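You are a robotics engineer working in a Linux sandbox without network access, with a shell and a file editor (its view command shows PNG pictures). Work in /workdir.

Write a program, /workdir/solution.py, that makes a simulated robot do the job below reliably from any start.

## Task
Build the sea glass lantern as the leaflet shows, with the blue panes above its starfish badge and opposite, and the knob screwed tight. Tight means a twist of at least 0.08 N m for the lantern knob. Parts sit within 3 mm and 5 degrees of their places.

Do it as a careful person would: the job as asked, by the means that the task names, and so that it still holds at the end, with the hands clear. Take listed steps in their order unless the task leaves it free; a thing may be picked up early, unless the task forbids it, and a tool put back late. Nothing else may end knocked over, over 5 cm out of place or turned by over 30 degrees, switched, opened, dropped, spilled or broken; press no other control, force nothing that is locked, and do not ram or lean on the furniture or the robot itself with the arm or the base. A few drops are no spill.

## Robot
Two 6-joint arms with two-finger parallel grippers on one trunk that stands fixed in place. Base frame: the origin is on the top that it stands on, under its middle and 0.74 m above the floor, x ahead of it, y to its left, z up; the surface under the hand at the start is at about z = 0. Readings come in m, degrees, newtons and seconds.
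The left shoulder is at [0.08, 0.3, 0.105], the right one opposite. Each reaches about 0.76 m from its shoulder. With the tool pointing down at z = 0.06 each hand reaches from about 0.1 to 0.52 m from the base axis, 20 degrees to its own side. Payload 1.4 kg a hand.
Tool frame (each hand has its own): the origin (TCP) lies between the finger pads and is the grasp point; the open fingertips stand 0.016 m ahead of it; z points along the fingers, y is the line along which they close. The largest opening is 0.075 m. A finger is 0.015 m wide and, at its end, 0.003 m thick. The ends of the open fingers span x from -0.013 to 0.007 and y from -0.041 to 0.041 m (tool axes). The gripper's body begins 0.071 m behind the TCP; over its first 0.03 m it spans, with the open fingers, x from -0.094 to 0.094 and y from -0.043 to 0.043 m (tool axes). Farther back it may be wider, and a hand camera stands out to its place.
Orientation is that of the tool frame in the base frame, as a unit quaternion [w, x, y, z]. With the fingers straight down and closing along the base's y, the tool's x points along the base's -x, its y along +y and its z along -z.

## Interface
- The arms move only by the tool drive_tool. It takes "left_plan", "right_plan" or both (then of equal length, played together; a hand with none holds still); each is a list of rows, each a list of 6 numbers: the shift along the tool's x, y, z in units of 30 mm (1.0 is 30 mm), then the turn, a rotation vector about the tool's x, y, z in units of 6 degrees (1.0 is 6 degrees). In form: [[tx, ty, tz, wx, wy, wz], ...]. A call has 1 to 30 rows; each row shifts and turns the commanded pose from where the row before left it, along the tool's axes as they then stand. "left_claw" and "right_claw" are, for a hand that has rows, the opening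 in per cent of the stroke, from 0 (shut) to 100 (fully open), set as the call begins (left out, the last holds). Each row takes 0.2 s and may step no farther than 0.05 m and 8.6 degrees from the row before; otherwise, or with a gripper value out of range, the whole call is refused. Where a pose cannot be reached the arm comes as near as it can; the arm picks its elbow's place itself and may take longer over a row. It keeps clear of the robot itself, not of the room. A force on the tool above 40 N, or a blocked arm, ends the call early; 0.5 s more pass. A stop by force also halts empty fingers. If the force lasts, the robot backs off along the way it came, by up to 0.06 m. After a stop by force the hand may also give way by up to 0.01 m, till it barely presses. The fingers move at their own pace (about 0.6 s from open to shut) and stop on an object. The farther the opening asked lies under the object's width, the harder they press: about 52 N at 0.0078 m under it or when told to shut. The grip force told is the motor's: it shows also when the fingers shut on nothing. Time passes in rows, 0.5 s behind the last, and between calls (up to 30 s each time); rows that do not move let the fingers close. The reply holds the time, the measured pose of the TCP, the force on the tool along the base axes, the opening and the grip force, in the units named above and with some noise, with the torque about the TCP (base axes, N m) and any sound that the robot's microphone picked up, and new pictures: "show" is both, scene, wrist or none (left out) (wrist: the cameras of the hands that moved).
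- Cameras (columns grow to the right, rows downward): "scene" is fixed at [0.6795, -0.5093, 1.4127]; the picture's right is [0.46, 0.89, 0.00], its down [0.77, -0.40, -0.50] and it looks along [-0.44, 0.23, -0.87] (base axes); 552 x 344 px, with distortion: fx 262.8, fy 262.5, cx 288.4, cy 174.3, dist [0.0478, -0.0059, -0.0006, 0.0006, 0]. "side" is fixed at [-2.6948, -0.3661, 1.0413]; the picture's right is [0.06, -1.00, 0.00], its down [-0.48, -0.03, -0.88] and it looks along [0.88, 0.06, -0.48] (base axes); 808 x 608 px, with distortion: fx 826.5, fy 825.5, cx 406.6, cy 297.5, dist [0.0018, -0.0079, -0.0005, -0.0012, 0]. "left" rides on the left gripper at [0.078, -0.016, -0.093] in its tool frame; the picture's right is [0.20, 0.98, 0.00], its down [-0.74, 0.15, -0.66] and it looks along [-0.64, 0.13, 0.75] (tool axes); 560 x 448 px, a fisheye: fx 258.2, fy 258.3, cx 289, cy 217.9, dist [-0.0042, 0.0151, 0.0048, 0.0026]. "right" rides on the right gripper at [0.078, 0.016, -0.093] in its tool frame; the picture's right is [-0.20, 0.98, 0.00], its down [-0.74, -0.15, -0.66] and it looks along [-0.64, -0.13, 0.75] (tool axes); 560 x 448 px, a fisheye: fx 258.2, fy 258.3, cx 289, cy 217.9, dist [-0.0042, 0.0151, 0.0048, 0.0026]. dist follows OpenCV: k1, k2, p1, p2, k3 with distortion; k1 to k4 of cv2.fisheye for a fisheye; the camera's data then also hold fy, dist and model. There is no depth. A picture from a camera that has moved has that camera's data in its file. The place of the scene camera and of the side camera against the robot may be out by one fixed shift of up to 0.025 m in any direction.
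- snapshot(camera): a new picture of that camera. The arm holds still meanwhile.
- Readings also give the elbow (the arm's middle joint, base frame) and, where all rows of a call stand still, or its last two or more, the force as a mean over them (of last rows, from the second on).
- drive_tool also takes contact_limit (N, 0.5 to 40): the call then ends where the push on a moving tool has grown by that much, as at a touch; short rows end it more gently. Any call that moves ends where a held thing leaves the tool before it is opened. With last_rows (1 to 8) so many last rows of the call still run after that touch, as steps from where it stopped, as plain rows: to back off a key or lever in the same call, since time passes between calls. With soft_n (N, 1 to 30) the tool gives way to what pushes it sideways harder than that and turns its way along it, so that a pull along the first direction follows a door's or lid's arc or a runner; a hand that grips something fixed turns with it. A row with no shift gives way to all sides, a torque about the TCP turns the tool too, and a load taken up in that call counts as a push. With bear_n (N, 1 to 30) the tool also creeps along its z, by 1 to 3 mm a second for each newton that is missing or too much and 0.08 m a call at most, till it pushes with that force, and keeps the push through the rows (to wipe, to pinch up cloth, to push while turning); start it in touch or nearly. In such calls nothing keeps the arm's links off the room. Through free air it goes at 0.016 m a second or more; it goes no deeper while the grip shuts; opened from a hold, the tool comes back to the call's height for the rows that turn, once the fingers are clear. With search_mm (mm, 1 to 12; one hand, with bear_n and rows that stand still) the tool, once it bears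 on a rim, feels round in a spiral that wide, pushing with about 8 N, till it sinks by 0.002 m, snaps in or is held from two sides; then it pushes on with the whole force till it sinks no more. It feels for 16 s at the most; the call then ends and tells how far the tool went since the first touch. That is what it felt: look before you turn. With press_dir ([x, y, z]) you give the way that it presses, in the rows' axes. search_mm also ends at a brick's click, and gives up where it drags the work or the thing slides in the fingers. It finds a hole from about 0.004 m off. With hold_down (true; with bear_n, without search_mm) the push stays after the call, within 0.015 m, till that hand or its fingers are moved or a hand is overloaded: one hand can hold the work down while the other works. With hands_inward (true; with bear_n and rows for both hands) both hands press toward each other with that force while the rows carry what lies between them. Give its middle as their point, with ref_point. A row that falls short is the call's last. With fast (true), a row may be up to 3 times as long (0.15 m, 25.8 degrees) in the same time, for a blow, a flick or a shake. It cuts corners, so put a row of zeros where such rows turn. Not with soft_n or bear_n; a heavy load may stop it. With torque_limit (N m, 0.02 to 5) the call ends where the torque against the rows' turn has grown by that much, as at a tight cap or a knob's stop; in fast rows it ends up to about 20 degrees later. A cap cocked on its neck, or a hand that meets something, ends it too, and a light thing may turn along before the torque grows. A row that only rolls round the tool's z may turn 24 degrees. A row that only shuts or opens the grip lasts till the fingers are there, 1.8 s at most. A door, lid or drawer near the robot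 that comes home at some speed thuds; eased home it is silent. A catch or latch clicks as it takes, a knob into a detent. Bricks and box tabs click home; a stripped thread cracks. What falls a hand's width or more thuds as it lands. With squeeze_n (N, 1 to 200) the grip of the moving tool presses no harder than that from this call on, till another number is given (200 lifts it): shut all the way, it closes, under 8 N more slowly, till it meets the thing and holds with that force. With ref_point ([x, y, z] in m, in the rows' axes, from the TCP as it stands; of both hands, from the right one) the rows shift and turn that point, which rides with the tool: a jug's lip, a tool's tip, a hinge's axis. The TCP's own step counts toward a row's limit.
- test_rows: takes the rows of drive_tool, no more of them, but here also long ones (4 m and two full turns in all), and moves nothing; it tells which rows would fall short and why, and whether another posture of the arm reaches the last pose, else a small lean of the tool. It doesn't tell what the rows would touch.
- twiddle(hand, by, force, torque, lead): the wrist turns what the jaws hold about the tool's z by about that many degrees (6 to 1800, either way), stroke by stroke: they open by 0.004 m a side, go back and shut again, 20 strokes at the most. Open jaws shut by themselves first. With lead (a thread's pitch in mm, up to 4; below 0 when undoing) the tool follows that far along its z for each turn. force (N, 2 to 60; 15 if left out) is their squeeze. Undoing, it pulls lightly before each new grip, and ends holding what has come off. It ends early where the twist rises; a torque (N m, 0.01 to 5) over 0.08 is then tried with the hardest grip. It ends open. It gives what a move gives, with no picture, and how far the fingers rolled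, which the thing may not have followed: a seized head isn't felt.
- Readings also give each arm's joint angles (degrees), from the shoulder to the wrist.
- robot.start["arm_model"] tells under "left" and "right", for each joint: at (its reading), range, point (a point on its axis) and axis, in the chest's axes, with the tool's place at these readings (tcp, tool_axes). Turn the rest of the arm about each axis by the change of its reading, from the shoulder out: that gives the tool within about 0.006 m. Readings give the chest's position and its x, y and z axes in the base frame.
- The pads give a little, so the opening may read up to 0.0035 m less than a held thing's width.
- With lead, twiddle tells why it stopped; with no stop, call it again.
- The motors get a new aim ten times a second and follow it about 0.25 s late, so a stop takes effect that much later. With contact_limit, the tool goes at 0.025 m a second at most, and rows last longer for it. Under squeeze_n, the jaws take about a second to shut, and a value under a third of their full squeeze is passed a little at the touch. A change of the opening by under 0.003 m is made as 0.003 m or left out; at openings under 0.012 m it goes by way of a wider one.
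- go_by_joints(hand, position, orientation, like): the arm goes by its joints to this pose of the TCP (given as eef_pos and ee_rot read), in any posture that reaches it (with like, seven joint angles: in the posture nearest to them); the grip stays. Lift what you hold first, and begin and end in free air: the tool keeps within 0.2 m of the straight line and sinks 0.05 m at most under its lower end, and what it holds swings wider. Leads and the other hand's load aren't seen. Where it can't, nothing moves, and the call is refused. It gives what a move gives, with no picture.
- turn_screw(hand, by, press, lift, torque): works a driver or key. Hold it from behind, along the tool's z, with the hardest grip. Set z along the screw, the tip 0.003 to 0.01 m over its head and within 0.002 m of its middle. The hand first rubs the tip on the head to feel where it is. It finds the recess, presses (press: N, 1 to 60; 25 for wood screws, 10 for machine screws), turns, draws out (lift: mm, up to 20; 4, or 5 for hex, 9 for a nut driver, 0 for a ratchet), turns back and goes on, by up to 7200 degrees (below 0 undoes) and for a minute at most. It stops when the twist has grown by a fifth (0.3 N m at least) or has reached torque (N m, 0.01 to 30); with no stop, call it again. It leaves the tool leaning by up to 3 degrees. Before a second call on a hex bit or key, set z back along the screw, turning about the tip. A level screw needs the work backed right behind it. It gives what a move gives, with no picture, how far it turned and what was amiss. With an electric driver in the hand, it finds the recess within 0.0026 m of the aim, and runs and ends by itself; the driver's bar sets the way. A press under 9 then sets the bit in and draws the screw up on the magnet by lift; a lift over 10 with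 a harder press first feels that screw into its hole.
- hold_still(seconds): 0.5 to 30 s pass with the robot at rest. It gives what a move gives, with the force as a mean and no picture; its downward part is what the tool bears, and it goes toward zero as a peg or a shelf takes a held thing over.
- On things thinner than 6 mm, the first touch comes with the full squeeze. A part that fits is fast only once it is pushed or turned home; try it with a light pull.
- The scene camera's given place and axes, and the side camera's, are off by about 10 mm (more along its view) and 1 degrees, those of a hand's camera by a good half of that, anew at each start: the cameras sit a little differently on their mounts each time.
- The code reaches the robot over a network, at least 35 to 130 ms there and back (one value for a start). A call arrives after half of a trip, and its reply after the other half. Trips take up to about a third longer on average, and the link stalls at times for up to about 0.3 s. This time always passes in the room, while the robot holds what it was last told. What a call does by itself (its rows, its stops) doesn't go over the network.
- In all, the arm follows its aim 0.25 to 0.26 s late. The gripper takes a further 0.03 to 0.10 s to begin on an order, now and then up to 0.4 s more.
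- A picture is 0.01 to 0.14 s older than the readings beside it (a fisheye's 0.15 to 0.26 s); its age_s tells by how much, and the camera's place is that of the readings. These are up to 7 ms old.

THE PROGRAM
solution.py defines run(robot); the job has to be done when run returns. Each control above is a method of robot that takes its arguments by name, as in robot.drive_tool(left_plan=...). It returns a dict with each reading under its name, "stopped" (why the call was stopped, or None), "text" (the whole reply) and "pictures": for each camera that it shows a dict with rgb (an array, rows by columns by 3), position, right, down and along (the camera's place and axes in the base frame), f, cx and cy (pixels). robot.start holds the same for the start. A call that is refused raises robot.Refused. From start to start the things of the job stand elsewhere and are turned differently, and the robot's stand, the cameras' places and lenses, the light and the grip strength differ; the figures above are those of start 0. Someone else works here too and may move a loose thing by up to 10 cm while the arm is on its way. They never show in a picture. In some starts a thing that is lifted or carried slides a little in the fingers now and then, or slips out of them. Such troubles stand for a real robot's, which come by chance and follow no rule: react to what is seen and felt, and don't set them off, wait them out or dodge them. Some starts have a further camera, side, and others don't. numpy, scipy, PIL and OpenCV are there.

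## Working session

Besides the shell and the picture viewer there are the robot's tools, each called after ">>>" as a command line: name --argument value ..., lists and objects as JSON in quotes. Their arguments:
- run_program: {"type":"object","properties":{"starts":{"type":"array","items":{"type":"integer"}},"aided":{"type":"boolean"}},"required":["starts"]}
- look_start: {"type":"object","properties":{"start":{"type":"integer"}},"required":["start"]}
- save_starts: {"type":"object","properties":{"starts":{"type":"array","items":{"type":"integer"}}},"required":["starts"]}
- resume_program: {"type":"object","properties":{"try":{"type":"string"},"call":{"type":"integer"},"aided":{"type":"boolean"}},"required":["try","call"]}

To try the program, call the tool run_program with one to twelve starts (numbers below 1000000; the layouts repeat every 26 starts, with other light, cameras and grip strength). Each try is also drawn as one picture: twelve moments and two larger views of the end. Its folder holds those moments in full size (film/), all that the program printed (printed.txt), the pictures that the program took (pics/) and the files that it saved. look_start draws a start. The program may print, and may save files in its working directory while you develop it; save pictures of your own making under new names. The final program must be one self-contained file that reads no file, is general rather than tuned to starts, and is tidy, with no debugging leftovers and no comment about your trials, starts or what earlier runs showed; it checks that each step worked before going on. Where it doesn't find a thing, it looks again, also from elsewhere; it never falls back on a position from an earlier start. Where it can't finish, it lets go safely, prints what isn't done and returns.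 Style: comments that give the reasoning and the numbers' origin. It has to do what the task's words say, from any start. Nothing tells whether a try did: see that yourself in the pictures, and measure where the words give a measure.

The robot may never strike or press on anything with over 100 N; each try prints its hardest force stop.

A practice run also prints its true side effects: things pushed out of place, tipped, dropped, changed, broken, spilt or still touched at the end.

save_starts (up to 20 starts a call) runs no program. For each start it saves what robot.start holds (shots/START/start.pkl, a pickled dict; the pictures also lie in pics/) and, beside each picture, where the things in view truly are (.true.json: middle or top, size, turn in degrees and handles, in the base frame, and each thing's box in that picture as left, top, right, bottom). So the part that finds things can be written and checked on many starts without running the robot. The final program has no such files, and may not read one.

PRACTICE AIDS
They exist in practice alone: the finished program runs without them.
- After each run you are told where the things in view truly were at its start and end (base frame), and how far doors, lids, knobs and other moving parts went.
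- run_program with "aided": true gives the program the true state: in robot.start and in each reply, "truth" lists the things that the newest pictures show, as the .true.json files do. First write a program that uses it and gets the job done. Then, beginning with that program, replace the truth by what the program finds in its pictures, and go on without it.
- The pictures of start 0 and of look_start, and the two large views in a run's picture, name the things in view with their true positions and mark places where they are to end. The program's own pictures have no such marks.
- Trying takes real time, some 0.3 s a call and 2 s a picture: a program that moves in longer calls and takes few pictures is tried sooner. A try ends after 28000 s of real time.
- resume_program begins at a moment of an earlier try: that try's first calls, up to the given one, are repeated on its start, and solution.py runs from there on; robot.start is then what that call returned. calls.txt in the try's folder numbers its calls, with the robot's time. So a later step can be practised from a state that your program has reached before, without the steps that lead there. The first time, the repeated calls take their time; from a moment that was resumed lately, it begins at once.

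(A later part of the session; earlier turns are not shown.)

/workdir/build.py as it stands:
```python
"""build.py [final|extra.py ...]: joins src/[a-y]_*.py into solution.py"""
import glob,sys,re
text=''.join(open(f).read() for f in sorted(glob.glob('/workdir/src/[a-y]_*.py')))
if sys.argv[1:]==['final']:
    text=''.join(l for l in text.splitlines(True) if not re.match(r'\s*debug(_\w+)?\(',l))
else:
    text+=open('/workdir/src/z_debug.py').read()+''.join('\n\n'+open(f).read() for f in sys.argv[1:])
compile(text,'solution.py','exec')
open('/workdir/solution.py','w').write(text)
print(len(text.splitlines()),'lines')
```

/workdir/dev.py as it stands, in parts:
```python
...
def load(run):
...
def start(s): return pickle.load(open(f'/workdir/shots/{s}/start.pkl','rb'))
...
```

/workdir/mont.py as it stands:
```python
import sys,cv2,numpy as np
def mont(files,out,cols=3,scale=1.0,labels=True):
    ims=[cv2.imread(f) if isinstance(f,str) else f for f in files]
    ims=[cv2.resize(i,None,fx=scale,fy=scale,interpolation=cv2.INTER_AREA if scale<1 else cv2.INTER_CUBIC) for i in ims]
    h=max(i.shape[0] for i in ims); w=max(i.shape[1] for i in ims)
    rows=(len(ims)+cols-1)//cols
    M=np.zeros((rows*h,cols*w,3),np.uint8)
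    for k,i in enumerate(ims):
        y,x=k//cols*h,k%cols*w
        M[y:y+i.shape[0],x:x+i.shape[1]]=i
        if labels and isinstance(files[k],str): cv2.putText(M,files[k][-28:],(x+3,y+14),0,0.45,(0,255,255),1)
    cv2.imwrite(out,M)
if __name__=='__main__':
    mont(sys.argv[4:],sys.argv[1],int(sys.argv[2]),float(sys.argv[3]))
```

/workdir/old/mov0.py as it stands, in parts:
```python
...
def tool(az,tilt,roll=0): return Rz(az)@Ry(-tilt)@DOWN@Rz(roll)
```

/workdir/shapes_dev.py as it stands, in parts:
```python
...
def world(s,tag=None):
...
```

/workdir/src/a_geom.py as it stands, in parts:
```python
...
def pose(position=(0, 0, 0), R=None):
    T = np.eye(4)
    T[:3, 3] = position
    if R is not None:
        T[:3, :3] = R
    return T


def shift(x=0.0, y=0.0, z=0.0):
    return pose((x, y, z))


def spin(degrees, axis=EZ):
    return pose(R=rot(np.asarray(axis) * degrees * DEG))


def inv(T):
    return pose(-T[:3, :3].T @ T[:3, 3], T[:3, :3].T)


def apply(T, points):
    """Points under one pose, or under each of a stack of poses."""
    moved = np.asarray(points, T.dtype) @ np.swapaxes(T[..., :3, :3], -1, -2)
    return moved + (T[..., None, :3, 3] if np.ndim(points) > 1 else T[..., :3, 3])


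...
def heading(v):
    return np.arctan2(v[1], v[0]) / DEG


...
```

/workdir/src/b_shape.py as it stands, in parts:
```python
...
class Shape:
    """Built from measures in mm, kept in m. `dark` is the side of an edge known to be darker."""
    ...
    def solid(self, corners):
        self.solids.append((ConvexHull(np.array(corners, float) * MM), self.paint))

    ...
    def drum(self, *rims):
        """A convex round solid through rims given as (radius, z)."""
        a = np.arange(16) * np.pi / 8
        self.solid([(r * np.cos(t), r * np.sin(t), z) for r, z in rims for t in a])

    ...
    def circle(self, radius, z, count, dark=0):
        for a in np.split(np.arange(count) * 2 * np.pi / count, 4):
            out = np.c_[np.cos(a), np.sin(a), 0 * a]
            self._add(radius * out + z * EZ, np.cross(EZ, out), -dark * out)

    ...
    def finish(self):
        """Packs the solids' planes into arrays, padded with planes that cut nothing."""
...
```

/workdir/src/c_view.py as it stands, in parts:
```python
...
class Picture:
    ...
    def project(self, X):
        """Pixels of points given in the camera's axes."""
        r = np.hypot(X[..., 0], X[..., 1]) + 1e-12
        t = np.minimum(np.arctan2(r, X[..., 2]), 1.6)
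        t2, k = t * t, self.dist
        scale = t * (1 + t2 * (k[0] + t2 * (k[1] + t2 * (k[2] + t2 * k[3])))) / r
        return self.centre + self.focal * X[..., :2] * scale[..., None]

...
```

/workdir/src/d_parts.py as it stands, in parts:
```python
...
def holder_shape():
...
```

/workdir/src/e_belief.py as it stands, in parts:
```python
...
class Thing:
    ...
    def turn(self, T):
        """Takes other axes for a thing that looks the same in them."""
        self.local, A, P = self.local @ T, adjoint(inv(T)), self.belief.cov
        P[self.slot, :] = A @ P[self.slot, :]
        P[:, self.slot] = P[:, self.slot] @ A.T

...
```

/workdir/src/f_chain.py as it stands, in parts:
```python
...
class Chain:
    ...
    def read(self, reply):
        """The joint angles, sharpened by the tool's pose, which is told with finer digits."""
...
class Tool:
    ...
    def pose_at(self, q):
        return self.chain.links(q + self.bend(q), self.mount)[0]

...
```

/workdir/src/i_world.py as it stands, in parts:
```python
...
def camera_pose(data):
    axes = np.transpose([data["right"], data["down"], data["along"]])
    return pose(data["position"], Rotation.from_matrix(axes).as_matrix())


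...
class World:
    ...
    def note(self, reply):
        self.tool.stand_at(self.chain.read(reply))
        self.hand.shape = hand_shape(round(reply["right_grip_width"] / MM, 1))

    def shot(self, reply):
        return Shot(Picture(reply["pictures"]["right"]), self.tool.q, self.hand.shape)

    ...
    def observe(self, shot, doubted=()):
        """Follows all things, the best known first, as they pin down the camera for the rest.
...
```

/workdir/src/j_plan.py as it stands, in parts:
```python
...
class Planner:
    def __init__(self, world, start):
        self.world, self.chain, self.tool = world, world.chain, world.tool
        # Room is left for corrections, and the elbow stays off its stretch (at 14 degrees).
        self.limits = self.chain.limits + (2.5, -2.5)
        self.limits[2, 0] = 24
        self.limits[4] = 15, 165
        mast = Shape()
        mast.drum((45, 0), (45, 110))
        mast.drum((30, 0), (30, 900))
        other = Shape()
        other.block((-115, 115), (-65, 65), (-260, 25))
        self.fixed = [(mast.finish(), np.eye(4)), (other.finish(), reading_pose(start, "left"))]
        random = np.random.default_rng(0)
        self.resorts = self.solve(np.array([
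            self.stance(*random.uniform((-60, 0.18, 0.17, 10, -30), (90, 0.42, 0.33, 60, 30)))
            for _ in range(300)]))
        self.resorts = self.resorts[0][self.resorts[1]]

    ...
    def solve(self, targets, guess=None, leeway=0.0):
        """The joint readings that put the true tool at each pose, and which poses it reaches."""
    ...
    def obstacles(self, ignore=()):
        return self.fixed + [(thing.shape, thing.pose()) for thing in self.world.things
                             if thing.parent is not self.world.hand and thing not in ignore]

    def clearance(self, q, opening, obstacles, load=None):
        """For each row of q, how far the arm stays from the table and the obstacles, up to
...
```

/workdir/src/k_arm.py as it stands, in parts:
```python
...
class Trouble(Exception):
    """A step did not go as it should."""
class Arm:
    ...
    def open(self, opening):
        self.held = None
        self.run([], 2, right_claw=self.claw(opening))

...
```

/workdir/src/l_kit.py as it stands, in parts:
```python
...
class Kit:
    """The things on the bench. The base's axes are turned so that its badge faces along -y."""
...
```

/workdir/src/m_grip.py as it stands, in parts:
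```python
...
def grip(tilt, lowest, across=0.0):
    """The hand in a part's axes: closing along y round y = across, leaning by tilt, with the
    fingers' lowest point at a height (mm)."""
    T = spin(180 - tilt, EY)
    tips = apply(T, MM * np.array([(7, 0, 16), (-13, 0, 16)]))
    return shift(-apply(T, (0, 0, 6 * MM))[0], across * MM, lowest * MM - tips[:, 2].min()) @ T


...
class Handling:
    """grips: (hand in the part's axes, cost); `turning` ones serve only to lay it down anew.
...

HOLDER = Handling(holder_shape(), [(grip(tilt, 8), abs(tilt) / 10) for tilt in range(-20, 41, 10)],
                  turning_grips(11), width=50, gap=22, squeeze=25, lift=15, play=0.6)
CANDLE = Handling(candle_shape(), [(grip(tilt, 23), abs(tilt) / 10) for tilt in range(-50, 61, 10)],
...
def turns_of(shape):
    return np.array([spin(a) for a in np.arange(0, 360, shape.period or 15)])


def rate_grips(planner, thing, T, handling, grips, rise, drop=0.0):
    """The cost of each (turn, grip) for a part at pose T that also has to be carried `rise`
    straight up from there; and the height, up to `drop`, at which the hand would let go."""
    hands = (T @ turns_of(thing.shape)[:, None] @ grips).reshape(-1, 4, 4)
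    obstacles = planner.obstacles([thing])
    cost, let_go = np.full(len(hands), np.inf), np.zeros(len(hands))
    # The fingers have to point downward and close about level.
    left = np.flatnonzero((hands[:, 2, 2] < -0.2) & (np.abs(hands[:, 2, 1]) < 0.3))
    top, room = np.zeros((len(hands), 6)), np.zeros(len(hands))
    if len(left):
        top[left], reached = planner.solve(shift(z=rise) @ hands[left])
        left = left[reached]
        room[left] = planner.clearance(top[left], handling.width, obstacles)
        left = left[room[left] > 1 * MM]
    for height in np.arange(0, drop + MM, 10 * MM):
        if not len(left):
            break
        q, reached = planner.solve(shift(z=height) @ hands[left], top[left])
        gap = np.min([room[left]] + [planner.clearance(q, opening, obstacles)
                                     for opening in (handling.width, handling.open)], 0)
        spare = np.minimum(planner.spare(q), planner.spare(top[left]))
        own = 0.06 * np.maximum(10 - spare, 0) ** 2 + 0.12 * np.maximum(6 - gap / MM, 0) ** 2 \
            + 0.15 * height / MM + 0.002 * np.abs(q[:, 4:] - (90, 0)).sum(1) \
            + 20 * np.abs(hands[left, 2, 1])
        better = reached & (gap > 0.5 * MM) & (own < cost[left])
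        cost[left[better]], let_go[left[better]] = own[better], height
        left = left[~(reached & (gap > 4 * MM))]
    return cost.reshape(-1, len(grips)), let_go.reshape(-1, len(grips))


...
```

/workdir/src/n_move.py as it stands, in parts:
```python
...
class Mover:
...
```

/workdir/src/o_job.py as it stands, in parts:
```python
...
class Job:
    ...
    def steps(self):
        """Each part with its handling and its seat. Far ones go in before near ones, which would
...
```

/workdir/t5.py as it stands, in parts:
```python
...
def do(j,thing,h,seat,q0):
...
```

View /workdir/shots/4/pics/000_side.png

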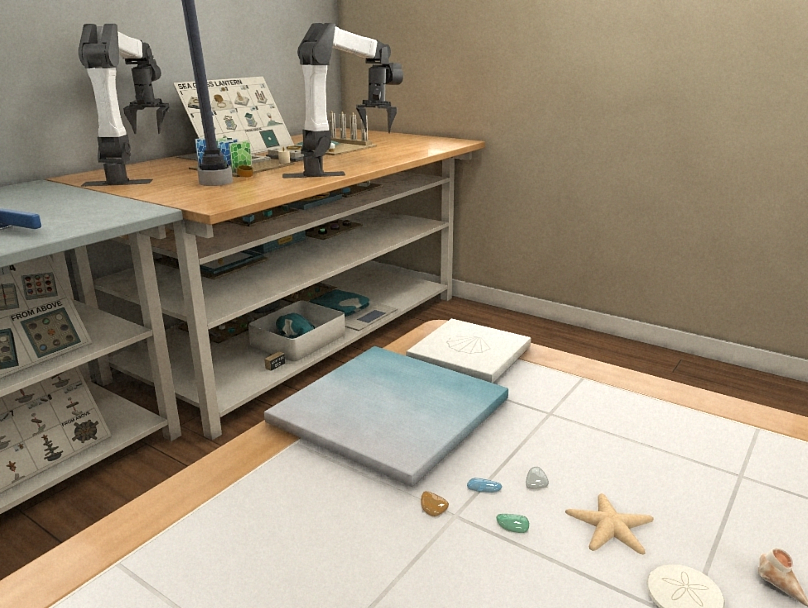

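```bash
cd /workdir; cat > t7.py <<'E'
from dev import *
ims=[]
for s,cam in((4,'side'),(4,'scene'),(22,'side'),(7,'side'),(7,'scene'),(9,'scene')):
    st=start(s)
    if cam not in st['pictures']: continue
    d=st['pictures'][cam];C=camera_pose(d)
    K=np.array([[d['f'],0,d['cx']],[0,d['fy'],d['cy']],[0,0,1.]])
    pr=lambda P:cv2.projectPoints(apply(inv(C),np.array(P,float)),np.zeros(3),np.zeros(3),K,np.array(d['dist']))[0][:,0]
    c=pr([(0,0,.1)])[0].astype(int);im=np.asarray(d['rgb'],'u1')[...,::-1]
    h=80 if cam=='side' else 40;k=400/(2*h)
    im=cv2.copyMakeBorder(im,100,100,100,100,0)[c[1]-h+100:c[1]+h+100,c[0]-h+100:c[0]+h+100];im=cv2.resize(im,None,fx=k,fy=k,interpolation=cv2.INTER_CUBIC)
    a=np.linspace(0,2*np.pi,24)
    for r,z in((.045,0),(.045,.045),(.03,.15),(.03,.3)):
        for p in pr(np.c_[r*np.cos(a),r*np.sin(a),z+0*a]): cv2.circle(im,tuple(((p-c+h+.5)*k).astype(int)),1,(0,255,0),-1)
    ims.append(im)
cv2.imwrite('v/a.png',np.hstack(ims[:4]))
E
python t7.py
cat > t8.py <<'E'
"""offline: Kit from the stored survey pictures, then plans the job"""
from t5 import *
import dev
class FakeArm:
    def __init__(s,w,pl,V): s.world,s.planner,s.tool,s.V,s.opening=w,pl,w.tool,V,.008
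    def follow(s,*a,**k): pass
    def claw(s,o): return 0
    def travel(s,*a,**k):
        if not s.V: raise Trouble('no more')
    def look(s,*d):
        v=s.V.pop(0);s.world.note(v['l']);shot=s.world.shot({'pictures':{'right':v['meta']}});s.world.observe(shot);return shot
def boot(s):
    st=start(s);w=World(st);pl=Planner(w,st)
    j=Job.__new__(Job);j.world=w;j.planner=pl;j.random=np.random.default_rng(0)
    j.arm=FakeArm(w,pl,[v for v in load(f'runs/007_start{s}') if v['hand']=='right']);j.mover=Mover(w,j.arm)
    p=dev.debug;dev.debug=lambda *a:None
    j.kit=Kit(w,j.arm);dev.debug=p
    return j
if __name__=='__main__':
  for s in map(int,sys.argv[2:]):
    print('== layout',s)
    j=boot(s);q0=j.world.tool.q
    for thing,h,seat in j.steps():
        try:
            if sys.argv[1]=='all' or any(n in thing.name for n in sys.argv[1].split(',')):
                print(thing.name,thing.pose()[:3,2:].T.ravel());q0=do(j,thing,h,seat,q0)
        except Trouble as e: print('  !!!',e)
        thing.parent=seat.frame;thing.local=seat.local
E
python t8.py holder,candle 4 22 18 | cut -c1-170
```

```text
== layout 4
candle holder [ 0.14  -0.299  0.944  0.068 -0.081  0.002]
  !!! the hand finds no way to take the candle holder to its place
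candle [-0.018 -0.012  1.     0.238 -0.214  0.007]
choose candle cost 0.4 tilt 0 height 39 goal 1 [-0.   -0.    1.    0.39 -0.25  0.03]
      vant 2,2 paths 1 2 room 45.0 12.6 11.7 up 20 letgo 0 t 0.9 0.3 
== layout 22
candle holder [ 0.     0.     1.     0.19  -0.126  0.008]
choose candle holder cost 1.6 tilt -10 height 26 goal 1 [-0.   -0.    1.    0.38 -0.24  0.03]
      vant 2,2 paths 1 1 room 67.5 7.3 10.3 up 20 letgo 0 t 0.6 0.2 
candle [-0.101 -0.357  0.929  0.078 -0.087 -0.   ]
choose candle cost 2.4 tilt 20 height 40 goal 1 [-0.   -0.    1.    0.38 -0.24  0.03]
      vant 2,2 paths 2 2 room 45.0 10.2 11.4 up 20 letgo 0 t 0.5 0.6 
== layout 18
candle holder [-0.232 -0.271  0.934  0.172 -0.095  0.005]
choose candle holder cost 4.7 tilt -20 height 27 goal 1 [-0.   -0.    1.    0.4  -0.17  0.03]
      vant 2,2 paths 1 2 room 52.5 9.1 10.3 up 20 letgo 0 t 0.6 0.4 
candle [ 0.    -0.     1.     0.255 -0.115  0.008]
choose candle cost 0.5 tilt 0 height 39 goal 1 [-0.   -0.    1.    0.4  -0.17  0.03]
      vant 2,2 paths 1 2 room 45.0 12.6 11.7 up 20 letgo 0 t 0.8 0.3 
```

View /workdir/v/a.png

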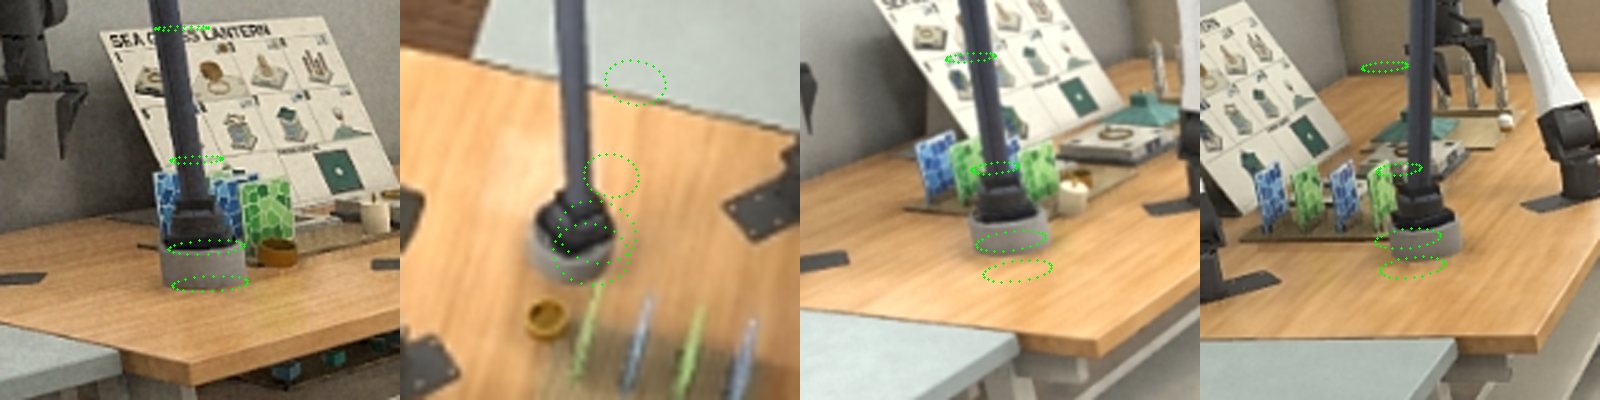

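```bash
cd /workdir; cat > t7.py <<'E'
from dev import *
from scipy.optimize import least_squares
ims=[]
cases=[(s,c) for s in range(26) for c in ('scene','side')]
out=[]
for s,cam in cases:
    st=start(s)
    if cam not in st['pictures']: continue
    d=st['pictures'][cam]; out.append((s,cam,np.round(d['position'],2).tolist()))
print([o for o in out if o[1]=='side'])
def show(s,cam,lean):
    d=start(s)['pictures'][cam];C=camera_pose(d)
    K=np.array([[d['f'],0,d['cx']],[0,d['fy'],d['cy']],[0,0,1.]])
    pr=lambda P:cv2.projectPoints(apply(inv(C),np.array(P,float)),np.zeros(3),np.zeros(3),K,np.array(d['dist']))[0][:,0]
    c=pr([(0,0,.35)])[0].astype(int);im=np.asarray(d['rgb'],'u1')[...,::-1]
    h=200 if cam=='side' else 133;k=400/(2*h)
    im=cv2.copyMakeBorder(im,300,300,300,300,0)[c[1]-h+300:c[1]+h+300,c[0]-h+300:c[0]+h+300];im=cv2.resize(im,(400,400),interpolation=cv2.INTER_CUBIC)
    for l,col in((0,(0,255,0)),(lean,(0,0,255))):
        for p in pr([(-l*max(z-.1,0),0,z) for z in np.arange(0,.9,.05)]): cv2.circle(im,tuple(((p-c+h+.5)*k).astype(int)),1,col,-1)
    return im
L=[show(o[0],o[1],.25) for o in out if o[1]=='side'][:4]+[show(s,'scene',.25) for s in (0,1,2,4)]
cv2.imwrite('v/a.png',np.vstack([np.hstack(L[:4]),np.hstack(L[4:])]))
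E
python t7.py
```

```text
[(0, 'side', [-2.69, -0.37, 1.04]), (1, 'side', [-1.78, 0.55, 0.62]), (2, 'side', [-0.57, -1.88, 0.78]), (3, 'side', [-3.18, -0.13, 1.14]), (4, 'side', [-2.07, -0.23, 0.44]), (5, 'side', [-2.73, -0.2, 0.93]), (6, 'side', [-1.79, 0.58, 0.5]), (7, 'side', [-1.96, 0.86, 0.75]), (8, 'side', [-2.66, -0.03, 1.09]), (9, 'side', [-2.39, -0.32, 0.7]), (10, 'side', [-1.1, 1.12, 0.67]), (11, 'side', [-1.64, 0.7, 0.73]), (12, 'side', [-2.33, -0.18, 0.85]), (13, 'side', [-1.68, 0.73, 0.53]), (14, 'side', [-2.64, -0.12, 1.16]), (15, 'side', [-2.09, 0.65, 0.81]), (16, 'side', [-2.78, -0.3, 0.75]), (17, 'side', [-2.12, 0.68, 0.65]), (18, 'side', [-1.75, 0.6, 0.64]), (19, 'side', [-2.67, -0.19, 1.1]), (20, 'side', [-2.21, 0.4, 0.79]), (21, 'side', [-2.25, 0.38, 0.69]), (22, 'side', [-1.91, 0.23, 0.64]), (23, 'side', [-1.77, 0.55, 0.66]), (24, 'side', [-2.38, -0.25, 0.71]), (25, 'side', [-2.04, -0.02, 0.51])]
```

View /workdir/v/a.png

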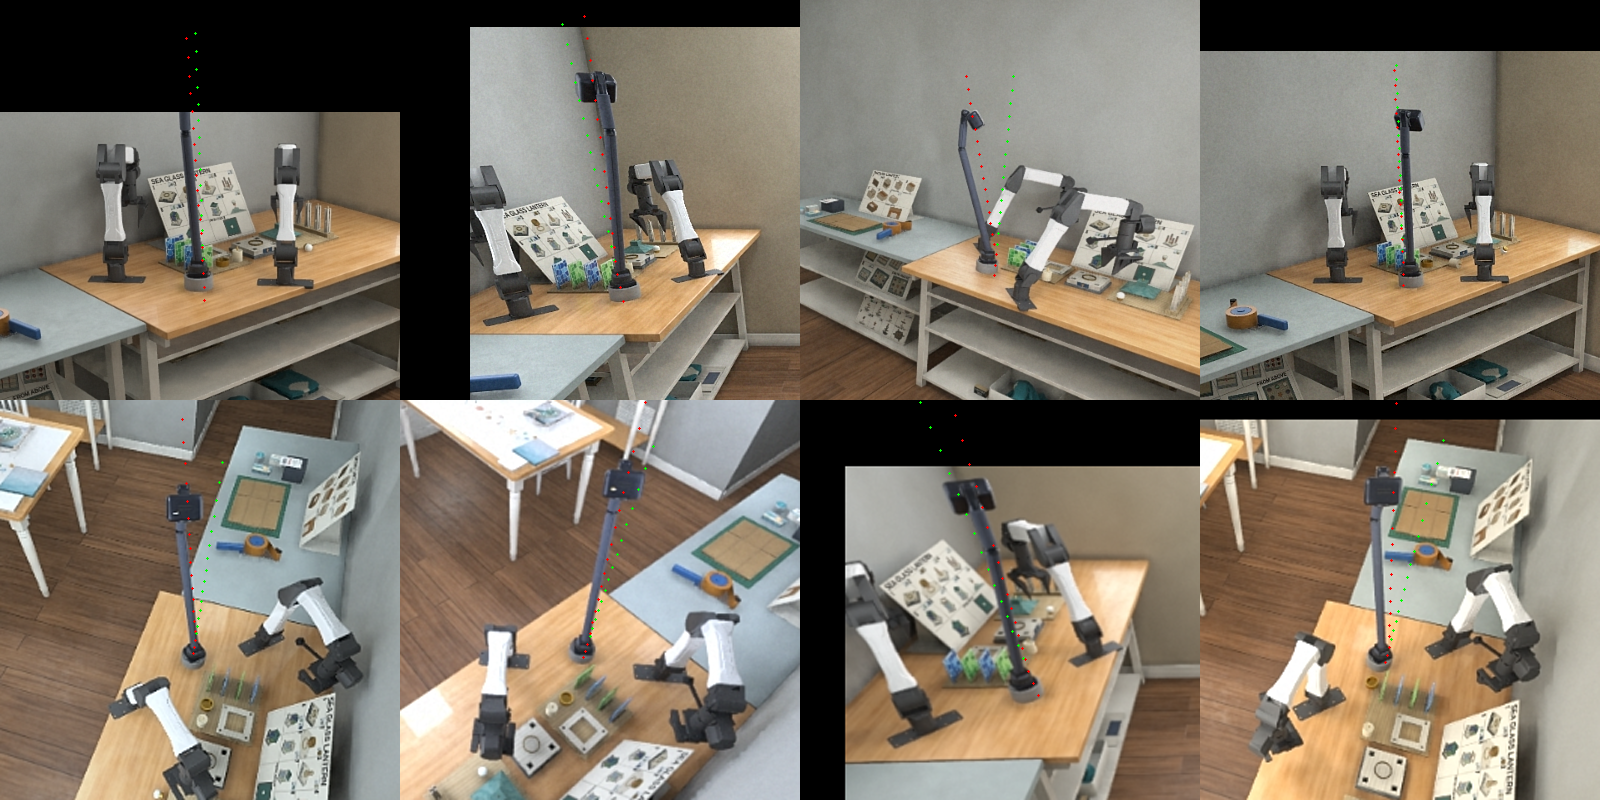

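```bash
cd /workdir; python - <<'E'
s=open('src/j_plan.py').read()
old=s[s.index('        mast = Shape()'):s.index('        other = Shape()')]
s=s.replace(old,'''        # The mast between the arms has a round foot, and leans back.
        mast = Shape()
        mast.drum((53, 0), (53, 50), (35, 110))
        mast.solid([(x - 0.27 * (z - 100), y, z) for x in (-25, 25) for y in (-25, 25) for z in (100, 700)])
''').replace('[(mast.finish(), np.eye(4)), (other','[(mast.finish(), shift(-0.015)), (other')
open('src/j_plan.py','w').write(s)
E
cat > t7.py <<'E'
from t8 import *
ims=[]
for s in (4,22,18):
    j=boot(s);w=j.world
    for shot in j.kit.shots[2:3]:
        C=w.tool.pose_at(shot.q)@w.camera.local
        im=cv2.resize(shot.picture.rgb[...,::-1].astype('u1'),None,fx=1,fy=1)
        sh,T=j.planner.fixed[0]
        for p in shot.picture.project(apply(inv(C)@T,sh.corners)): cv2.circle(im,tuple(p.astype(int)),1,(0,255,0),-1)
        ims.append(im)
cv2.imwrite('v/a.png',np.hstack(ims))
E
python t7.py; python t8.py holder,candle 4 22 | cut -c1-170
```

```text
== layout 4
candle holder [ 0.14  -0.299  0.944  0.068 -0.081  0.002]
  !!! the hand finds no way to take the candle holder to its place
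candle [-0.018 -0.012  1.     0.238 -0.214  0.007]
choose candle cost 0.4 tilt 0 height 39 goal 1 [-0.   -0.    1.    0.39 -0.25  0.03]
      vant 2,2 paths 1 2 room 45.0 12.6 11.7 up 20 letgo 0 t 1.1 0.3 
== layout 22
candle holder [ 0.     0.     1.     0.19  -0.126  0.008]
choose candle holder cost 1.6 tilt -10 height 26 goal 1 [-0.   -0.    1.    0.38 -0.24  0.03]
      vant 2,2 paths 1 1 room 67.5 7.3 10.3 up 20 letgo 0 t 0.6 0.2 
candle [-0.101 -0.357  0.929  0.078 -0.087 -0.   ]
choose candle cost 2.4 tilt 20 height 40 goal 1 [-0.   -0.    1.    0.38 -0.24  0.03]
      vant 2,2 paths 2 2 room 45.0 10.2 11.4 up 20 letgo 0 t 0.5 0.6 
```

View /workdir/v/a.png

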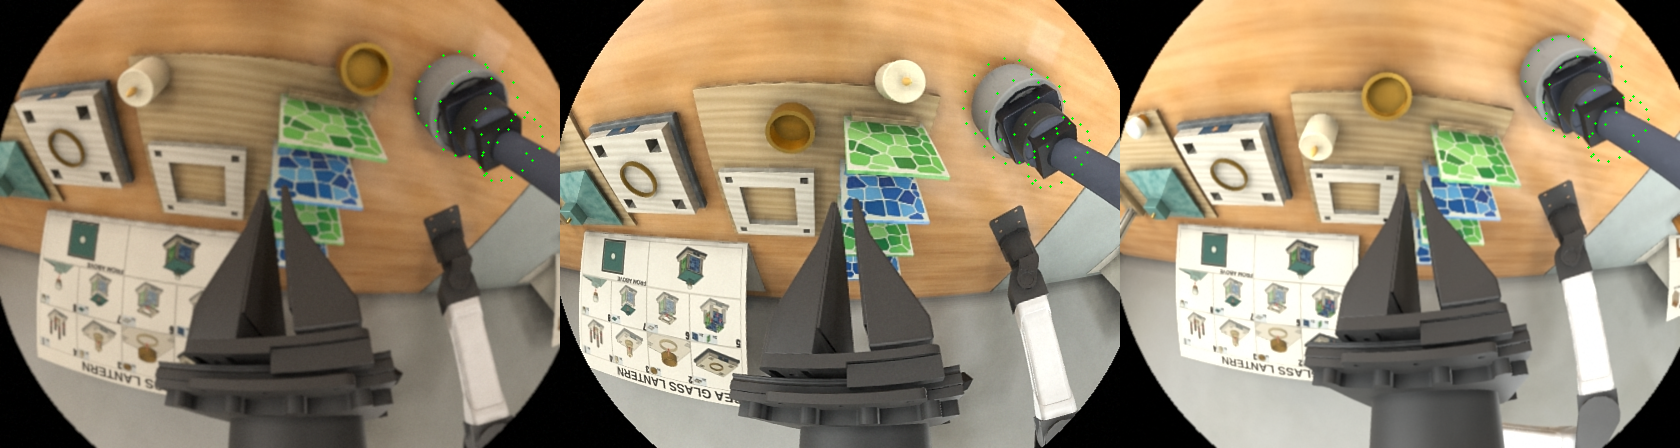

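```bash
cd /workdir; cat > t6.py <<'E'
from t8 import *
j=boot(4);w,pl=j.world,j.planner
thing,h=j.kit.holder,HOLDER
thing.turn(spin(heading(thing.pose()[2, :2])))
print(thing.pose())
for name,G,op in(('round',[grip(t,8) for t in range(-50,51,10)],.072),('round66',[grip(t,10) for t in range(-50,51,10)],.064),('wall',[grip(t,8,a) for a in(-22.6,22.6) for t in range(-30,31,10)],.022)):
    hands=(thing.pose()@turns_of(thing.shape)[:,None]@np.array(G)).reshape(-1,4,4)
    q,ok=pl.solve(hands);c=np.where(ok,pl.clearance(q,op,pl.obstacles([thing])),-.099)
    print(name)
    for k in np.argsort(-c)[:5]:
        print('  turn',k//len(G)*15,'grip',k%len(G),'c %.1f'%(c[k]*1e3),'yz %.2f'%hands[k,2,1],q[k].round(),[round(float(pl.clearance(q[k:k+1],op,[o])[0])*1e3) for o in pl.obstacles([thing])])
print([t.name for t in w.things])
E
python t6.py
```

```text
[[-0.4   -0.906  0.14   0.068]
 [ 0.855 -0.424 -0.299 -0.081]
 [ 0.331 -0.     0.944  0.002]
 [ 0.     0.     0.     1.   ]]
round
  turn 75 grip 2 c 2.9 yz -0.32 [122. -16. 150.  34. 118. -65.] [3, 3, 3, 3, 3, 3, 3, 3, 3, 3, 3, 3, 3, 3, 3, 3, 3, 3]
  turn 75 grip 3 c 1.7 yz -0.32 [114. -24. 151.  34. 107. -75.] [2, 2, 2, 2, 2, 2, 2, 2, 2, 2, 2, 2, 2, 2, 2, 2, 2, 2]
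  turn 105 grip 3 c 1.7 yz -0.32 [ 114.  -42.  164.   28.  107. -107.] [2, 2, 2, 2, 2, 2, 2, 2, 2, 2, 2, 2, 2, 2, 2, 2, 2, 2]
  turn 90 grip 3 c 1.3 yz -0.33 [116. -32. 158.  30. 108. -90.] [1, 1, 1, 1, 1, 1, 1, 1, 1, 1, 1, 1, 1, 1, 1, 1, 1, 1]
  turn 300 grip 9 c -1.1 yz 0.29 [ 97. -57. 170.  14. 109.  40.] [-1, -1, -1, -1, -1, -1, -1, -1, -1, -1, -1, -1, -1, -1, -1, -1, -1, -1]
round66
  turn 75 grip 2 c 6.1 yz -0.32 [122. -16. 150.  35. 118. -65.] [6, 6, 6, 6, 6, 6, 6, 6, 6, 6, 6, 6, 6, 6, 6, 6, 6, 6]
  turn 75 grip 3 c 4.9 yz -0.32 [114. -25. 151.  34. 107. -75.] [5, 5, 5, 5, 5, 5, 5, 5, 5, 5, 5, 5, 5, 5, 5, 5, 5, 5]
  turn 90 grip 3 c 4.5 yz -0.33 [115. -33. 158.  31. 108. -90.] [4, 4, 4, 4, 4, 4, 4, 4, 4, 4, 4, 4, 4, 4, 4, 4, 4, 4]
  turn 105 grip 3 c 4.0 yz -0.32 [ 114.  -43.  164.   29.  107. -107.] [5, 5, 5, 5, 5, 5, 4, 5, 5, 5, 5, 5, 5, 5, 5, 5, 5, 5]
  turn 240 grip 9 c 1.9 yz 0.29 [104. -20. 144.  47. 122. 115.] [2, 2, 2, 2, 2, 2, 2, 2, 2, 2, 2, 2, 2, 2, 2, 2, 2, 2]
wall
  turn 105 grip 1 c 10.3 yz -0.32 [ 117.  -35.  160.   26.  108. -105.] [17, 17, 17, 17, 17, 17, 10, 17, 17, 17, 17, 17, 17, 17, 17, 17, 17, 17]
  turn 90 grip 0 c 10.2 yz -0.33 [124. -20. 154.  27. 121. -80.] [14, 14, 14, 14, 14, 14, 10, 14, 14, 14, 14, 14, 14, 14, 14, 14, 14, 14]
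  turn 345 grip 12 c 9.9 yz 0.09 [ 84. -40. 158.  21.  74. -10.] [10, 10, 10, 10, 10, 10, 10, 10, 10, 10, 10, 10, 10, 10, 10, 10, 10, 10]
  turn 0 grip 12 c 9.1 yz -0.00 [ 81. -40. 158.  23.  67. -27.] [9, 9, 9, 9, 9, 9, 9, 9, 9, 9, 9, 9, 9, 9, 9, 9, 9, 9]
  turn 330 grip 13 c 8.9 yz 0.17 [ 87. -51. 166.  14.  82.   8.] [9, 9, 9, 9, 9, 9, 9, 9, 9, 9, 9, 9, 9, 9, 9, 9, 9, 9]
['base', 'leaflet', 'roof', 'top frame', 'pane board', 'green pane', 'blue pane', 'green pane', 'blue pane', 'post board', 'post', 'post', 'post', 'post', 'candle holder', 'candle', 'knob']
```

```bash
cd /workdir; python - <<'E'
s=open('src/m_grip.py').read()
s=s.replace('''HOLDER = Handling(holder_shape(), [(grip(tilt, 8), abs(tilt) / 10) for tilt in range(-20, 41, 10)],
''','''HOLDER = Handling(holder_shape(), [(grip(tilt, low), abs(tilt) / 10 + (low - 8) / 2)
                                   for tilt in range(-30, 41, 10) for low in (8, 12)],
''').replace('np.abs(hands[:, 2, 1]) < 0.3)','np.abs(hands[:, 2, 1]) < 0.45)').replace('+ 20 * np.abs(hands[left, 2, 1])','+ 15 * np.abs(hands[left, 2, 1])')
open('src/m_grip.py','w').write(s)
E
python t8.py holder 4 | cut -c1-170; python t8.py candle,knob 0 3 10 11 16 19 25 2>&1 | grep -v "holder" | cut -c1-150
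```

```text
== layout 4
candle holder [ 0.14  -0.299  0.944  0.068 -0.081  0.002]
choose candle holder cost 9.1 tilt -20 height 31 goal 1 [-0.   -0.    1.    0.39 -0.25  0.03]
      vant 2,2 paths 2 2 room 45.0 10.3 10.3 up 20 letgo 0 t 0.9 1.1 
== layout 0
      vant 2,2 paths 1 2 room 45.0 10.3 10.3 up 20 letgo 0 t 1.0 0.5 
candle [ 0.001  0.001  1.     0.255 -0.121  0.008]
choose candle cost 0.4 tilt 0 height 39 goal 1 [-0.   -0.    1.    0.39 -0.19  0.03]
      vant 2,2 paths 1 2 room 45.0 12.6 11.7 up 20 letgo 0 t 0.8 0.3 
knob [-0.777 -0.628 -0.041  0.411 -0.381  0.015]
choose knob cost 5.0 tilt 65 height 22 goal 1 [-0.   -0.    1.    0.39 -0.19  0.19]
      vant 2,2 paths None 2 room 45.0 10.2 12.7 up 20 letgo 0 t 0.3 1.3 !!!
== layout 3
      vant 2,2 paths 1 2 room 60.0 10.3 10.2 up 20 letgo 0 t 0.9 0.3 
candle [-0.64  -0.768 -0.027  0.228 -0.174  0.018]
choose candle cost 5.5 tilt -50 height 43 goal 1 [-0.   -0.    1.    0.4  -0.19  0.03]
      vant 2,2 paths 1 1 room 45.0 11.0 12.2 up 20 letgo 0 t 0.4 0.2 
knob [ 0.509  0.019 -0.861  0.388 -0.418  0.029]
choose knob cost 32.7 tilt 135 height 11 goal 7 [ 0.87  0.5  -0.03  0.32 -0.39  0.01]
      vant 2,2 paths 3 1 room 45.0 10.5 9.3 up 20 letgo 0 t 2.0 0.6 
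choose knob cost 3.8 tilt 65 height 22 goal 1 [-0.   -0.    1.    0.4  -0.19  0.19]
      vant 2,2 paths 1 2 room 37.5 6.7 12.7 up 20 letgo 0 t 0.2 0.3 
== layout 10
      vant 2,2 paths 1 2 room 52.5 8.9 9.7 up 20 letgo 0 t 1.0 0.3 
candle [ 0.    -0.     1.     0.259 -0.118  0.008]
choose candle cost 0.4 tilt 0 height 39 goal 1 [-0.   -0.    1.    0.4  -0.18  0.03]
      vant 2,2 paths 1 2 room 45.0 12.6 11.7 up 20 letgo 0 t 0.8 0.3 
knob [-0.436  0.326 -0.839  0.406 -0.408  0.029]
choose knob cost 32.5 tilt -120 height 16 goal 13 [-0.87 -0.5  -0.03  0.35 -0.38  0.01]
      vant 2,2 paths None 2 room 45.0 10.2 9.2 up 20 letgo 0 t 2.5 1.3 !!!
choose knob cost 5.7 tilt 60 height 23 goal 1 [-0.   -0.    1.    0.4  -0.18  0.19]
      vant 2,2 paths 2 2 room 45.0 8.5 12.7 up 20 letgo 0 t 0.3 0.4 
== layout 11
      vant 2,2 paths 1 2 room 75.0 5.8 10.3 up 20 letgo 0 t 1.0 0.3 
candle [-0.24  -0.241  0.94   0.202 -0.148  0.003]
choose candle cost 0.4 tilt 0 height 39 goal 1 [ 0.    0.    1.    0.38 -0.18  0.03]
      vant 2,2 paths 1 1 room 45.0 12.6 11.7 up 20 letgo 0 t 0.9 0.2 
knob [-0.667  0.192  0.72   0.445 -0.376  0.012]
choose knob cost 26.1 tilt -15 height 29 goal 2 [ 0.    0.    1.    0.34 -0.39  0.  ]
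      vant 2,2 paths None 2 room 37.5 12.7 12.7 up 20 letgo 0 t 2.7 1.3 !!!
choose knob cost 0.0 tilt 35 height 26 goal 1 [ 0.    0.    1.    0.38 -0.18  0.19]
      vant 2,2 paths 1 2 room 45.0 12.5 12.5 up 20 letgo 0 t 0.6 0.2 
== layout 16
      vant 2,2 paths 1 1 room 75.0 6.5 10.3 up 20 letgo 0 t 0.9 0.2 
candle [-0.633 -0.774 -0.019  0.254 -0.184  0.019]
choose candle cost 5.3 tilt -50 height 43 goal 1 [ 0.   -0.    1.    0.4  -0.16  0.03]
      vant 2,2 paths 1 1 room 45.0 12.0 12.2 up 20 letgo 0 t 0.4 0.2 
knob [-0.    -0.     1.     0.5   -0.369  0.008]
choose knob cost 0.0 tilt 35 height 26 goal 1 [ 0.   -0.    1.    0.4  -0.16  0.19]
      vant 2,2 paths 3 2 room 45.0 12.5 12.5 up 20 letgo 0 t 0.5 1.0 
== layout 19
      vant 2,2 paths 1 2 room 45.0 10.3 10.3 up 20 letgo 0 t 0.9 0.3 
candle [-0.681 -0.732 -0.016  0.209 -0.157  0.018]
choose candle cost 5.4 tilt -50 height 43 goal 1 [-0.   -0.    1.    0.4  -0.18  0.03]
      vant 2,2 paths 1 1 room 45.0 11.5 12.2 up 20 letgo 0 t 0.4 0.2 
knob [ 0.498  0.033 -0.866  0.39  -0.414  0.029]
choose knob cost 33.9 tilt 135 height 11 goal 7 [ 0.87  0.5  -0.03  0.32 -0.39  0.01]
      vant 2,2 paths 3 1 room 37.5 10.4 9.3 up 20 letgo 0 t 2.2 0.6 
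choose knob cost 4.8 tilt 65 height 22 goal 1 [-0.   -0.    1.    0.4  -0.18  0.19]
      vant 2,2 paths 1 2 room 30.0 6.4 12.7 up 20 letgo 0 t 0.2 0.3 
== layout 25
      vant 2,2 paths 1 2 room 45.0 9.7 10.3 up 20 letgo 0 t 0.7 0.2 
candle [-0.619 -0.785 -0.01   0.212 -0.148  0.019]
choose candle cost 5.7 tilt -50 height 43 goal 1 [ 0.   -0.    1.    0.4  -0.16  0.03]
      vant 2,2 paths 1 1 room 45.0 12.3 12.2 up 20 letgo 0 t 0.3 0.2 
knob [-0.     0.     1.     0.47  -0.284  0.008]
choose knob cost 0.1 tilt 35 height 26 goal 1 [ 0.   -0.    1.    0.4  -0.16  0.19]
      vant 2,2 paths 3 2 room 97.5 6.5 12.5 up 20 letgo 0 t 0.3 0.9 
```

```bash
cd /workdir
python build.py
```

```text
2428 lines
```

>>> run_program --starts '[27,30,29,36]' --aided true

```text
start 27: the program ran to its end; ended at 619 s after 279 calls; force stops 0; side effects: none; picture: runs/021_start27/film.png
truly, at the start (base frame, m): lantern post middle [0.587, -0.454, 0.069], turned -45.0 degrees; lantern post middle [0.626, -0.414, 0.069], turned -45.0 degrees; lantern post middle [0.666, -0.375, 0.069], turned -45.0 degrees; lantern post middle [0.706, -0.335, 0.069], turned -45.0 degrees; blue mosaic pane middle [0.255, 0.122, 0.055], turned -44.0 degrees; green mosaic pane middle [0.138, 0.001, 0.055], turned -44.0 degrees; green mosaic pane middle [0.216, 0.081, 0.055], turned -44.0 degrees; blue mosaic pane middle [0.177, 0.041, 0.055], turned -44.0 degrees; brass candle holder middle [0.213, -0.059, 0.019], turned -44.0 degrees; battery candle middle [0.265, -0.11, 0.037], turned -44.0 degrees; lantern top frame middle [0.322, 0.002, 0.013], turned -44.0 degrees; lantern roof middle [0.576, -0.265, 0.039], turned -45.0 degrees; lantern knob middle [0.5, -0.325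, 0.024], turned -1.0 degrees; lantern base middle [0.398, -0.175, 0.019], turned -45.0 degrees; lantern post board middle [0.578, -0.327, 0.012], turned -45.0 degrees; lantern pane board middle [0.249, 0.01, 0.011], turned -44.0 degrees
truly, at the end (base frame, m): lantern post middle [0.33, -0.175, 0.075], turned 45.0 degrees; lantern post middle [0.398, -0.243, 0.075], turned 45.0 degrees; lantern post middle [0.398, -0.107, 0.075], turned 45.0 degrees; lantern post middle [0.466, -0.175, 0.075], turned 44.0 degrees; blue mosaic pane middle [0.364, -0.209, 0.079], turned 136.0 degrees; green mosaic pane middle [0.432, -0.208, 0.079], turned -135.0 degrees; green mosaic pane middle [0.364, -0.141, 0.079], turned -135.0 degrees; blue mosaic pane middle [0.432, -0.141, 0.079], turned 135.0 degrees; battery candle middle [0.397, -0.174, 0.065], turned -155.0 degrees; lantern top frame middle [0.398, -0.174, 0.132], turned 135.0 degrees; lantern roof middle [0.398, -0.174, 0.159], turned -45.0 degrees; lantern knob middle [0.398, -0.174, 0.203], turned 10.0 degrees; lantern base middle [0.398, -0.175, 0.019], turned -45.0 degrees; lantern pane board middle [0.25, 0.01, 0.011], turned -44.0 degrees; lantern leaflet middle [0.555, 0.06, 0.133], turned -45.0 degrees; lantern post board middle [0.579, -0.327, 0.012], turned -45.0 degrees
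not done: no straight way for the hand

start 30: the program ran to its end; ended at 394 s after 149 calls; force stops 4, the hardest at 63 N; side effects: lantern post4 is still touched; picture: runs/021_start30/film.png
truly, at the start (base frame, m): lantern post middle [0.587, -0.525, 0.069], turned -45.0 degrees; lantern post middle [0.626, -0.485, 0.069], turned -45.0 degrees; lantern post middle [0.666, -0.445, 0.069], turned -45.0 degrees; lantern post middle [0.706, -0.406, 0.069], turned -45.0 degrees; blue mosaic pane middle [0.253, 0.047, 0.055], turned -45.0 degrees; green mosaic pane middle [0.134, -0.072, 0.055], turned -45.0 degrees; green mosaic pane middle [0.214, 0.007, 0.055], turned -45.0 degrees; blue mosaic pane middle [0.174, -0.033, 0.055], turned -45.0 degrees; brass candle holder middle [0.082, -0.084, 0.017], turned -134.0 degrees; battery candle middle [0.247, -0.208, 0.037], turned 53.0 degrees; lantern top frame middle [0.319, -0.074, 0.013], turned -45.0 degrees; lantern roof middle [0.576, -0.336, 0.039], turned -45.0 degrees; lantern knob middle [0.455, -0.383, 0.024], turned -170.0 degrees; lantern pane board middle [0.246, -0.065, 0.011], turned -45.0 degrees; lantern leaflet middle [0.567, -0.03, 0.133], turned -46.0 degrees; lantern base middle [0.398, -0.245, 0.019], turned -45.0 degrees
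truly, at the end (base frame, m): lantern post middle [0.586, -0.525, 0.069], turned -45.0 degrees; lantern post middle [0.626, -0.485, 0.069], turned -45.0 degrees; lantern post middle [0.666, -0.446, 0.069], turned -45.0 degrees; lantern post middle [0.707, -0.414, 0.101], turned -45.0 degrees; blue mosaic pane middle [0.253, 0.047, 0.055], turned -45.0 degrees; green mosaic pane middle [0.134, -0.072, 0.055], turned -45.0 degrees; green mosaic pane middle [0.214, 0.007, 0.055], turned -45.0 degrees; blue mosaic pane middle [0.174, -0.033, 0.055], turned -45.0 degrees; brass candle holder middle [0.397, -0.245, 0.043], turned -167.0 degrees; battery candle middle [0.397, -0.245, 0.065], turned 114.0 degrees; lantern top frame middle [0.319, -0.074, 0.013], turned -45.0 degrees; lantern roof middle [0.576, -0.336, 0.039], turned -45.0 degrees; lantern knob middle [0.454, -0.383, 0.024], turned -170.0 degrees; lantern post board middle [0.578, -0.398, 0.012], turned -45.0 degrees; lantern pane board middle [0.246, -0.065, 0.011], turned -45.0 degrees; lantern base middle [0.398, -0.245, 0.019], turned -45.0 degrees
not done: no place to lay the post down

start 29: the program ran to its end; ended at 416 s after 166 calls; force stops 0; side effects: none; picture: runs/021_start29/film.png
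truly, at the start (base frame, m): lantern post middle [0.587, -0.454, 0.069], turned -45.0 degrees; lantern post middle [0.626, -0.414, 0.069], turned -45.0 degrees; lantern post middle [0.666, -0.375, 0.069], turned -45.0 degrees; lantern post middle [0.706, -0.335, 0.069], turned -45.0 degrees; blue mosaic pane middle [0.253, 0.117, 0.055], turned -45.0 degrees; green mosaic pane middle [0.134, -0.001, 0.055], turned -45.0 degrees; green mosaic pane middle [0.214, 0.078, 0.055], turned -45.0 degrees; blue mosaic pane middle [0.174, 0.038, 0.055], turned -45.0 degrees; brass candle holder middle [0.209, -0.063, 0.019], turned -45.0 degrees; battery candle middle [0.207, -0.188, 0.019], turned 141.0 degrees; lantern top frame middle [0.319, -0.004, 0.013], turned -45.0 degrees; lantern roof middle [0.538, -0.315, 0.039], turned 133.0 degrees; lantern knob middle [0.399, -0.407, 0.016], turned -62.0 degrees; lantern base middle [0.398, -0.175, 0.019], turned -45.0 degrees; lantern post board middle [0.578, -0.327, 0.012], turned -45.0 degrees; lantern pane board middle [0.246, 0.006, 0.011], turned -45.0 degrees
truly, at the end (base frame, m): lantern post middle [0.587, -0.454, 0.069], turned -45.0 degrees; lantern post middle [0.626, -0.414, 0.069], turned -45.0 degrees; lantern post middle [0.666, -0.375, 0.069], turned -45.0 degrees; lantern post middle [0.706, -0.335, 0.069], turned -45.0 degrees; blue mosaic pane middle [0.253, 0.117, 0.055], turned -45.0 degrees; green mosaic pane middle [0.134, -0.001, 0.055], turned -45.0 degrees; green mosaic pane middle [0.213, 0.078, 0.055], turned -45.0 degrees; blue mosaic pane middle [0.174, 0.044, 0.055], turned -45.0 degrees; brass candle holder middle [0.399, -0.175, 0.043], turned 5.0 degrees; battery candle middle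 [0.289, -0.334, 0.019], turned 91.0 degrees; lantern top frame middle [0.319, -0.003, 0.013], turned -45.0 degrees; lantern roof middle [0.538, -0.315, 0.039], turned 133.0 degrees; lantern knob middle [0.399, -0.407, 0.016], turned -62.0 degrees; lantern base middle [0.398, -0.175, 0.019], turned -45.0 degrees; lantern post board middle [0.578, -0.327, 0.012], turned -45.0 degrees; lantern pane board middle [0.246, 0.006, 0.011], turned -45.0 degrees
not done: candle: no straight way for the hand

start 36: the program ran to its end; ended at 974 s after 464 calls; force stops 0; side effects: none; picture: runs/021_start36/film.png
truly, at the start (base frame, m): lantern post middle [0.587, -0.454, 0.069], turned -45.0 degrees; lantern post middle [0.626, -0.414, 0.069], turned -45.0 degrees; lantern post middle [0.666, -0.375, 0.069], turned -45.0 degrees; lantern post middle [0.706, -0.335, 0.069], turned -45.0 degrees; blue mosaic pane middle [0.253, 0.117, 0.055], turned -45.0 degrees; green mosaic pane middle [0.134, -0.001, 0.055], turned -45.0 degrees; green mosaic pane middle [0.214, 0.078, 0.055], turned -45.0 degrees; blue mosaic pane middle [0.174, 0.038, 0.055], turned -45.0 degrees; brass candle holder middle [0.209, -0.063, 0.019], turned -45.0 degrees; battery candle middle [0.26, -0.115, 0.037], turned -45.0 degrees; lantern top frame middle [0.303, -0.006, 0.013], turned 132.0 degrees; lantern roof middle [0.576, -0.265, 0.039], turned -45.0 degrees; lantern knob middle [0.407, -0.398, 0.016], turned -76.0 degrees; lantern base middle [0.398, -0.175, 0.019], turned -45.0 degrees; lantern post board middle [0.578, -0.327, 0.012], turned -45.0 degrees; lantern pane board middle [0.246, 0.006, 0.011], turned -45.0 degrees
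truly, at the end (base frame, m): lantern post middle [0.324, -0.18, 0.076], turned 45.0 degrees; lantern post middle [0.391, -0.249, 0.077], turned 45.0 degrees; lantern post middle [0.395, -0.109, 0.075], turned 45.0 degrees; lantern post middle [0.463, -0.176, 0.076], turned 45.0 degrees; blue mosaic pane middle [0.357, -0.215, 0.08], turned 134.0 degrees; green mosaic pane middle [0.427, -0.212, 0.082], turned -133.0 degrees; green mosaic pane middle [0.36, -0.144, 0.079], turned -135.0 degrees; blue mosaic pane middle [0.429, -0.143, 0.079], turned 136.0 degrees; brass candle holder middle [0.394, -0.178, 0.043], turned -76.0 degrees; battery candle middle [0.393, -0.178, 0.065], turned -53.0 degrees; lantern top frame middle [0.251, -0.2, 0.022], turned 18.0 degrees; lantern roof middle [0.577, -0.265, 0.039], turned -45.0 degrees; lantern knob middle [0.407, -0.398, 0.016], turned -76.0 degrees; lantern base middle [0.394, -0.179, 0.019], turned -45.0 degrees; lantern post board middle [0.579, -0.327, 0.012], turned -45.0 degrees; lantern pane board middle [0.245, 0.005, 0.011], turned -45.0 degrees
not done: the base is not to be seen
```

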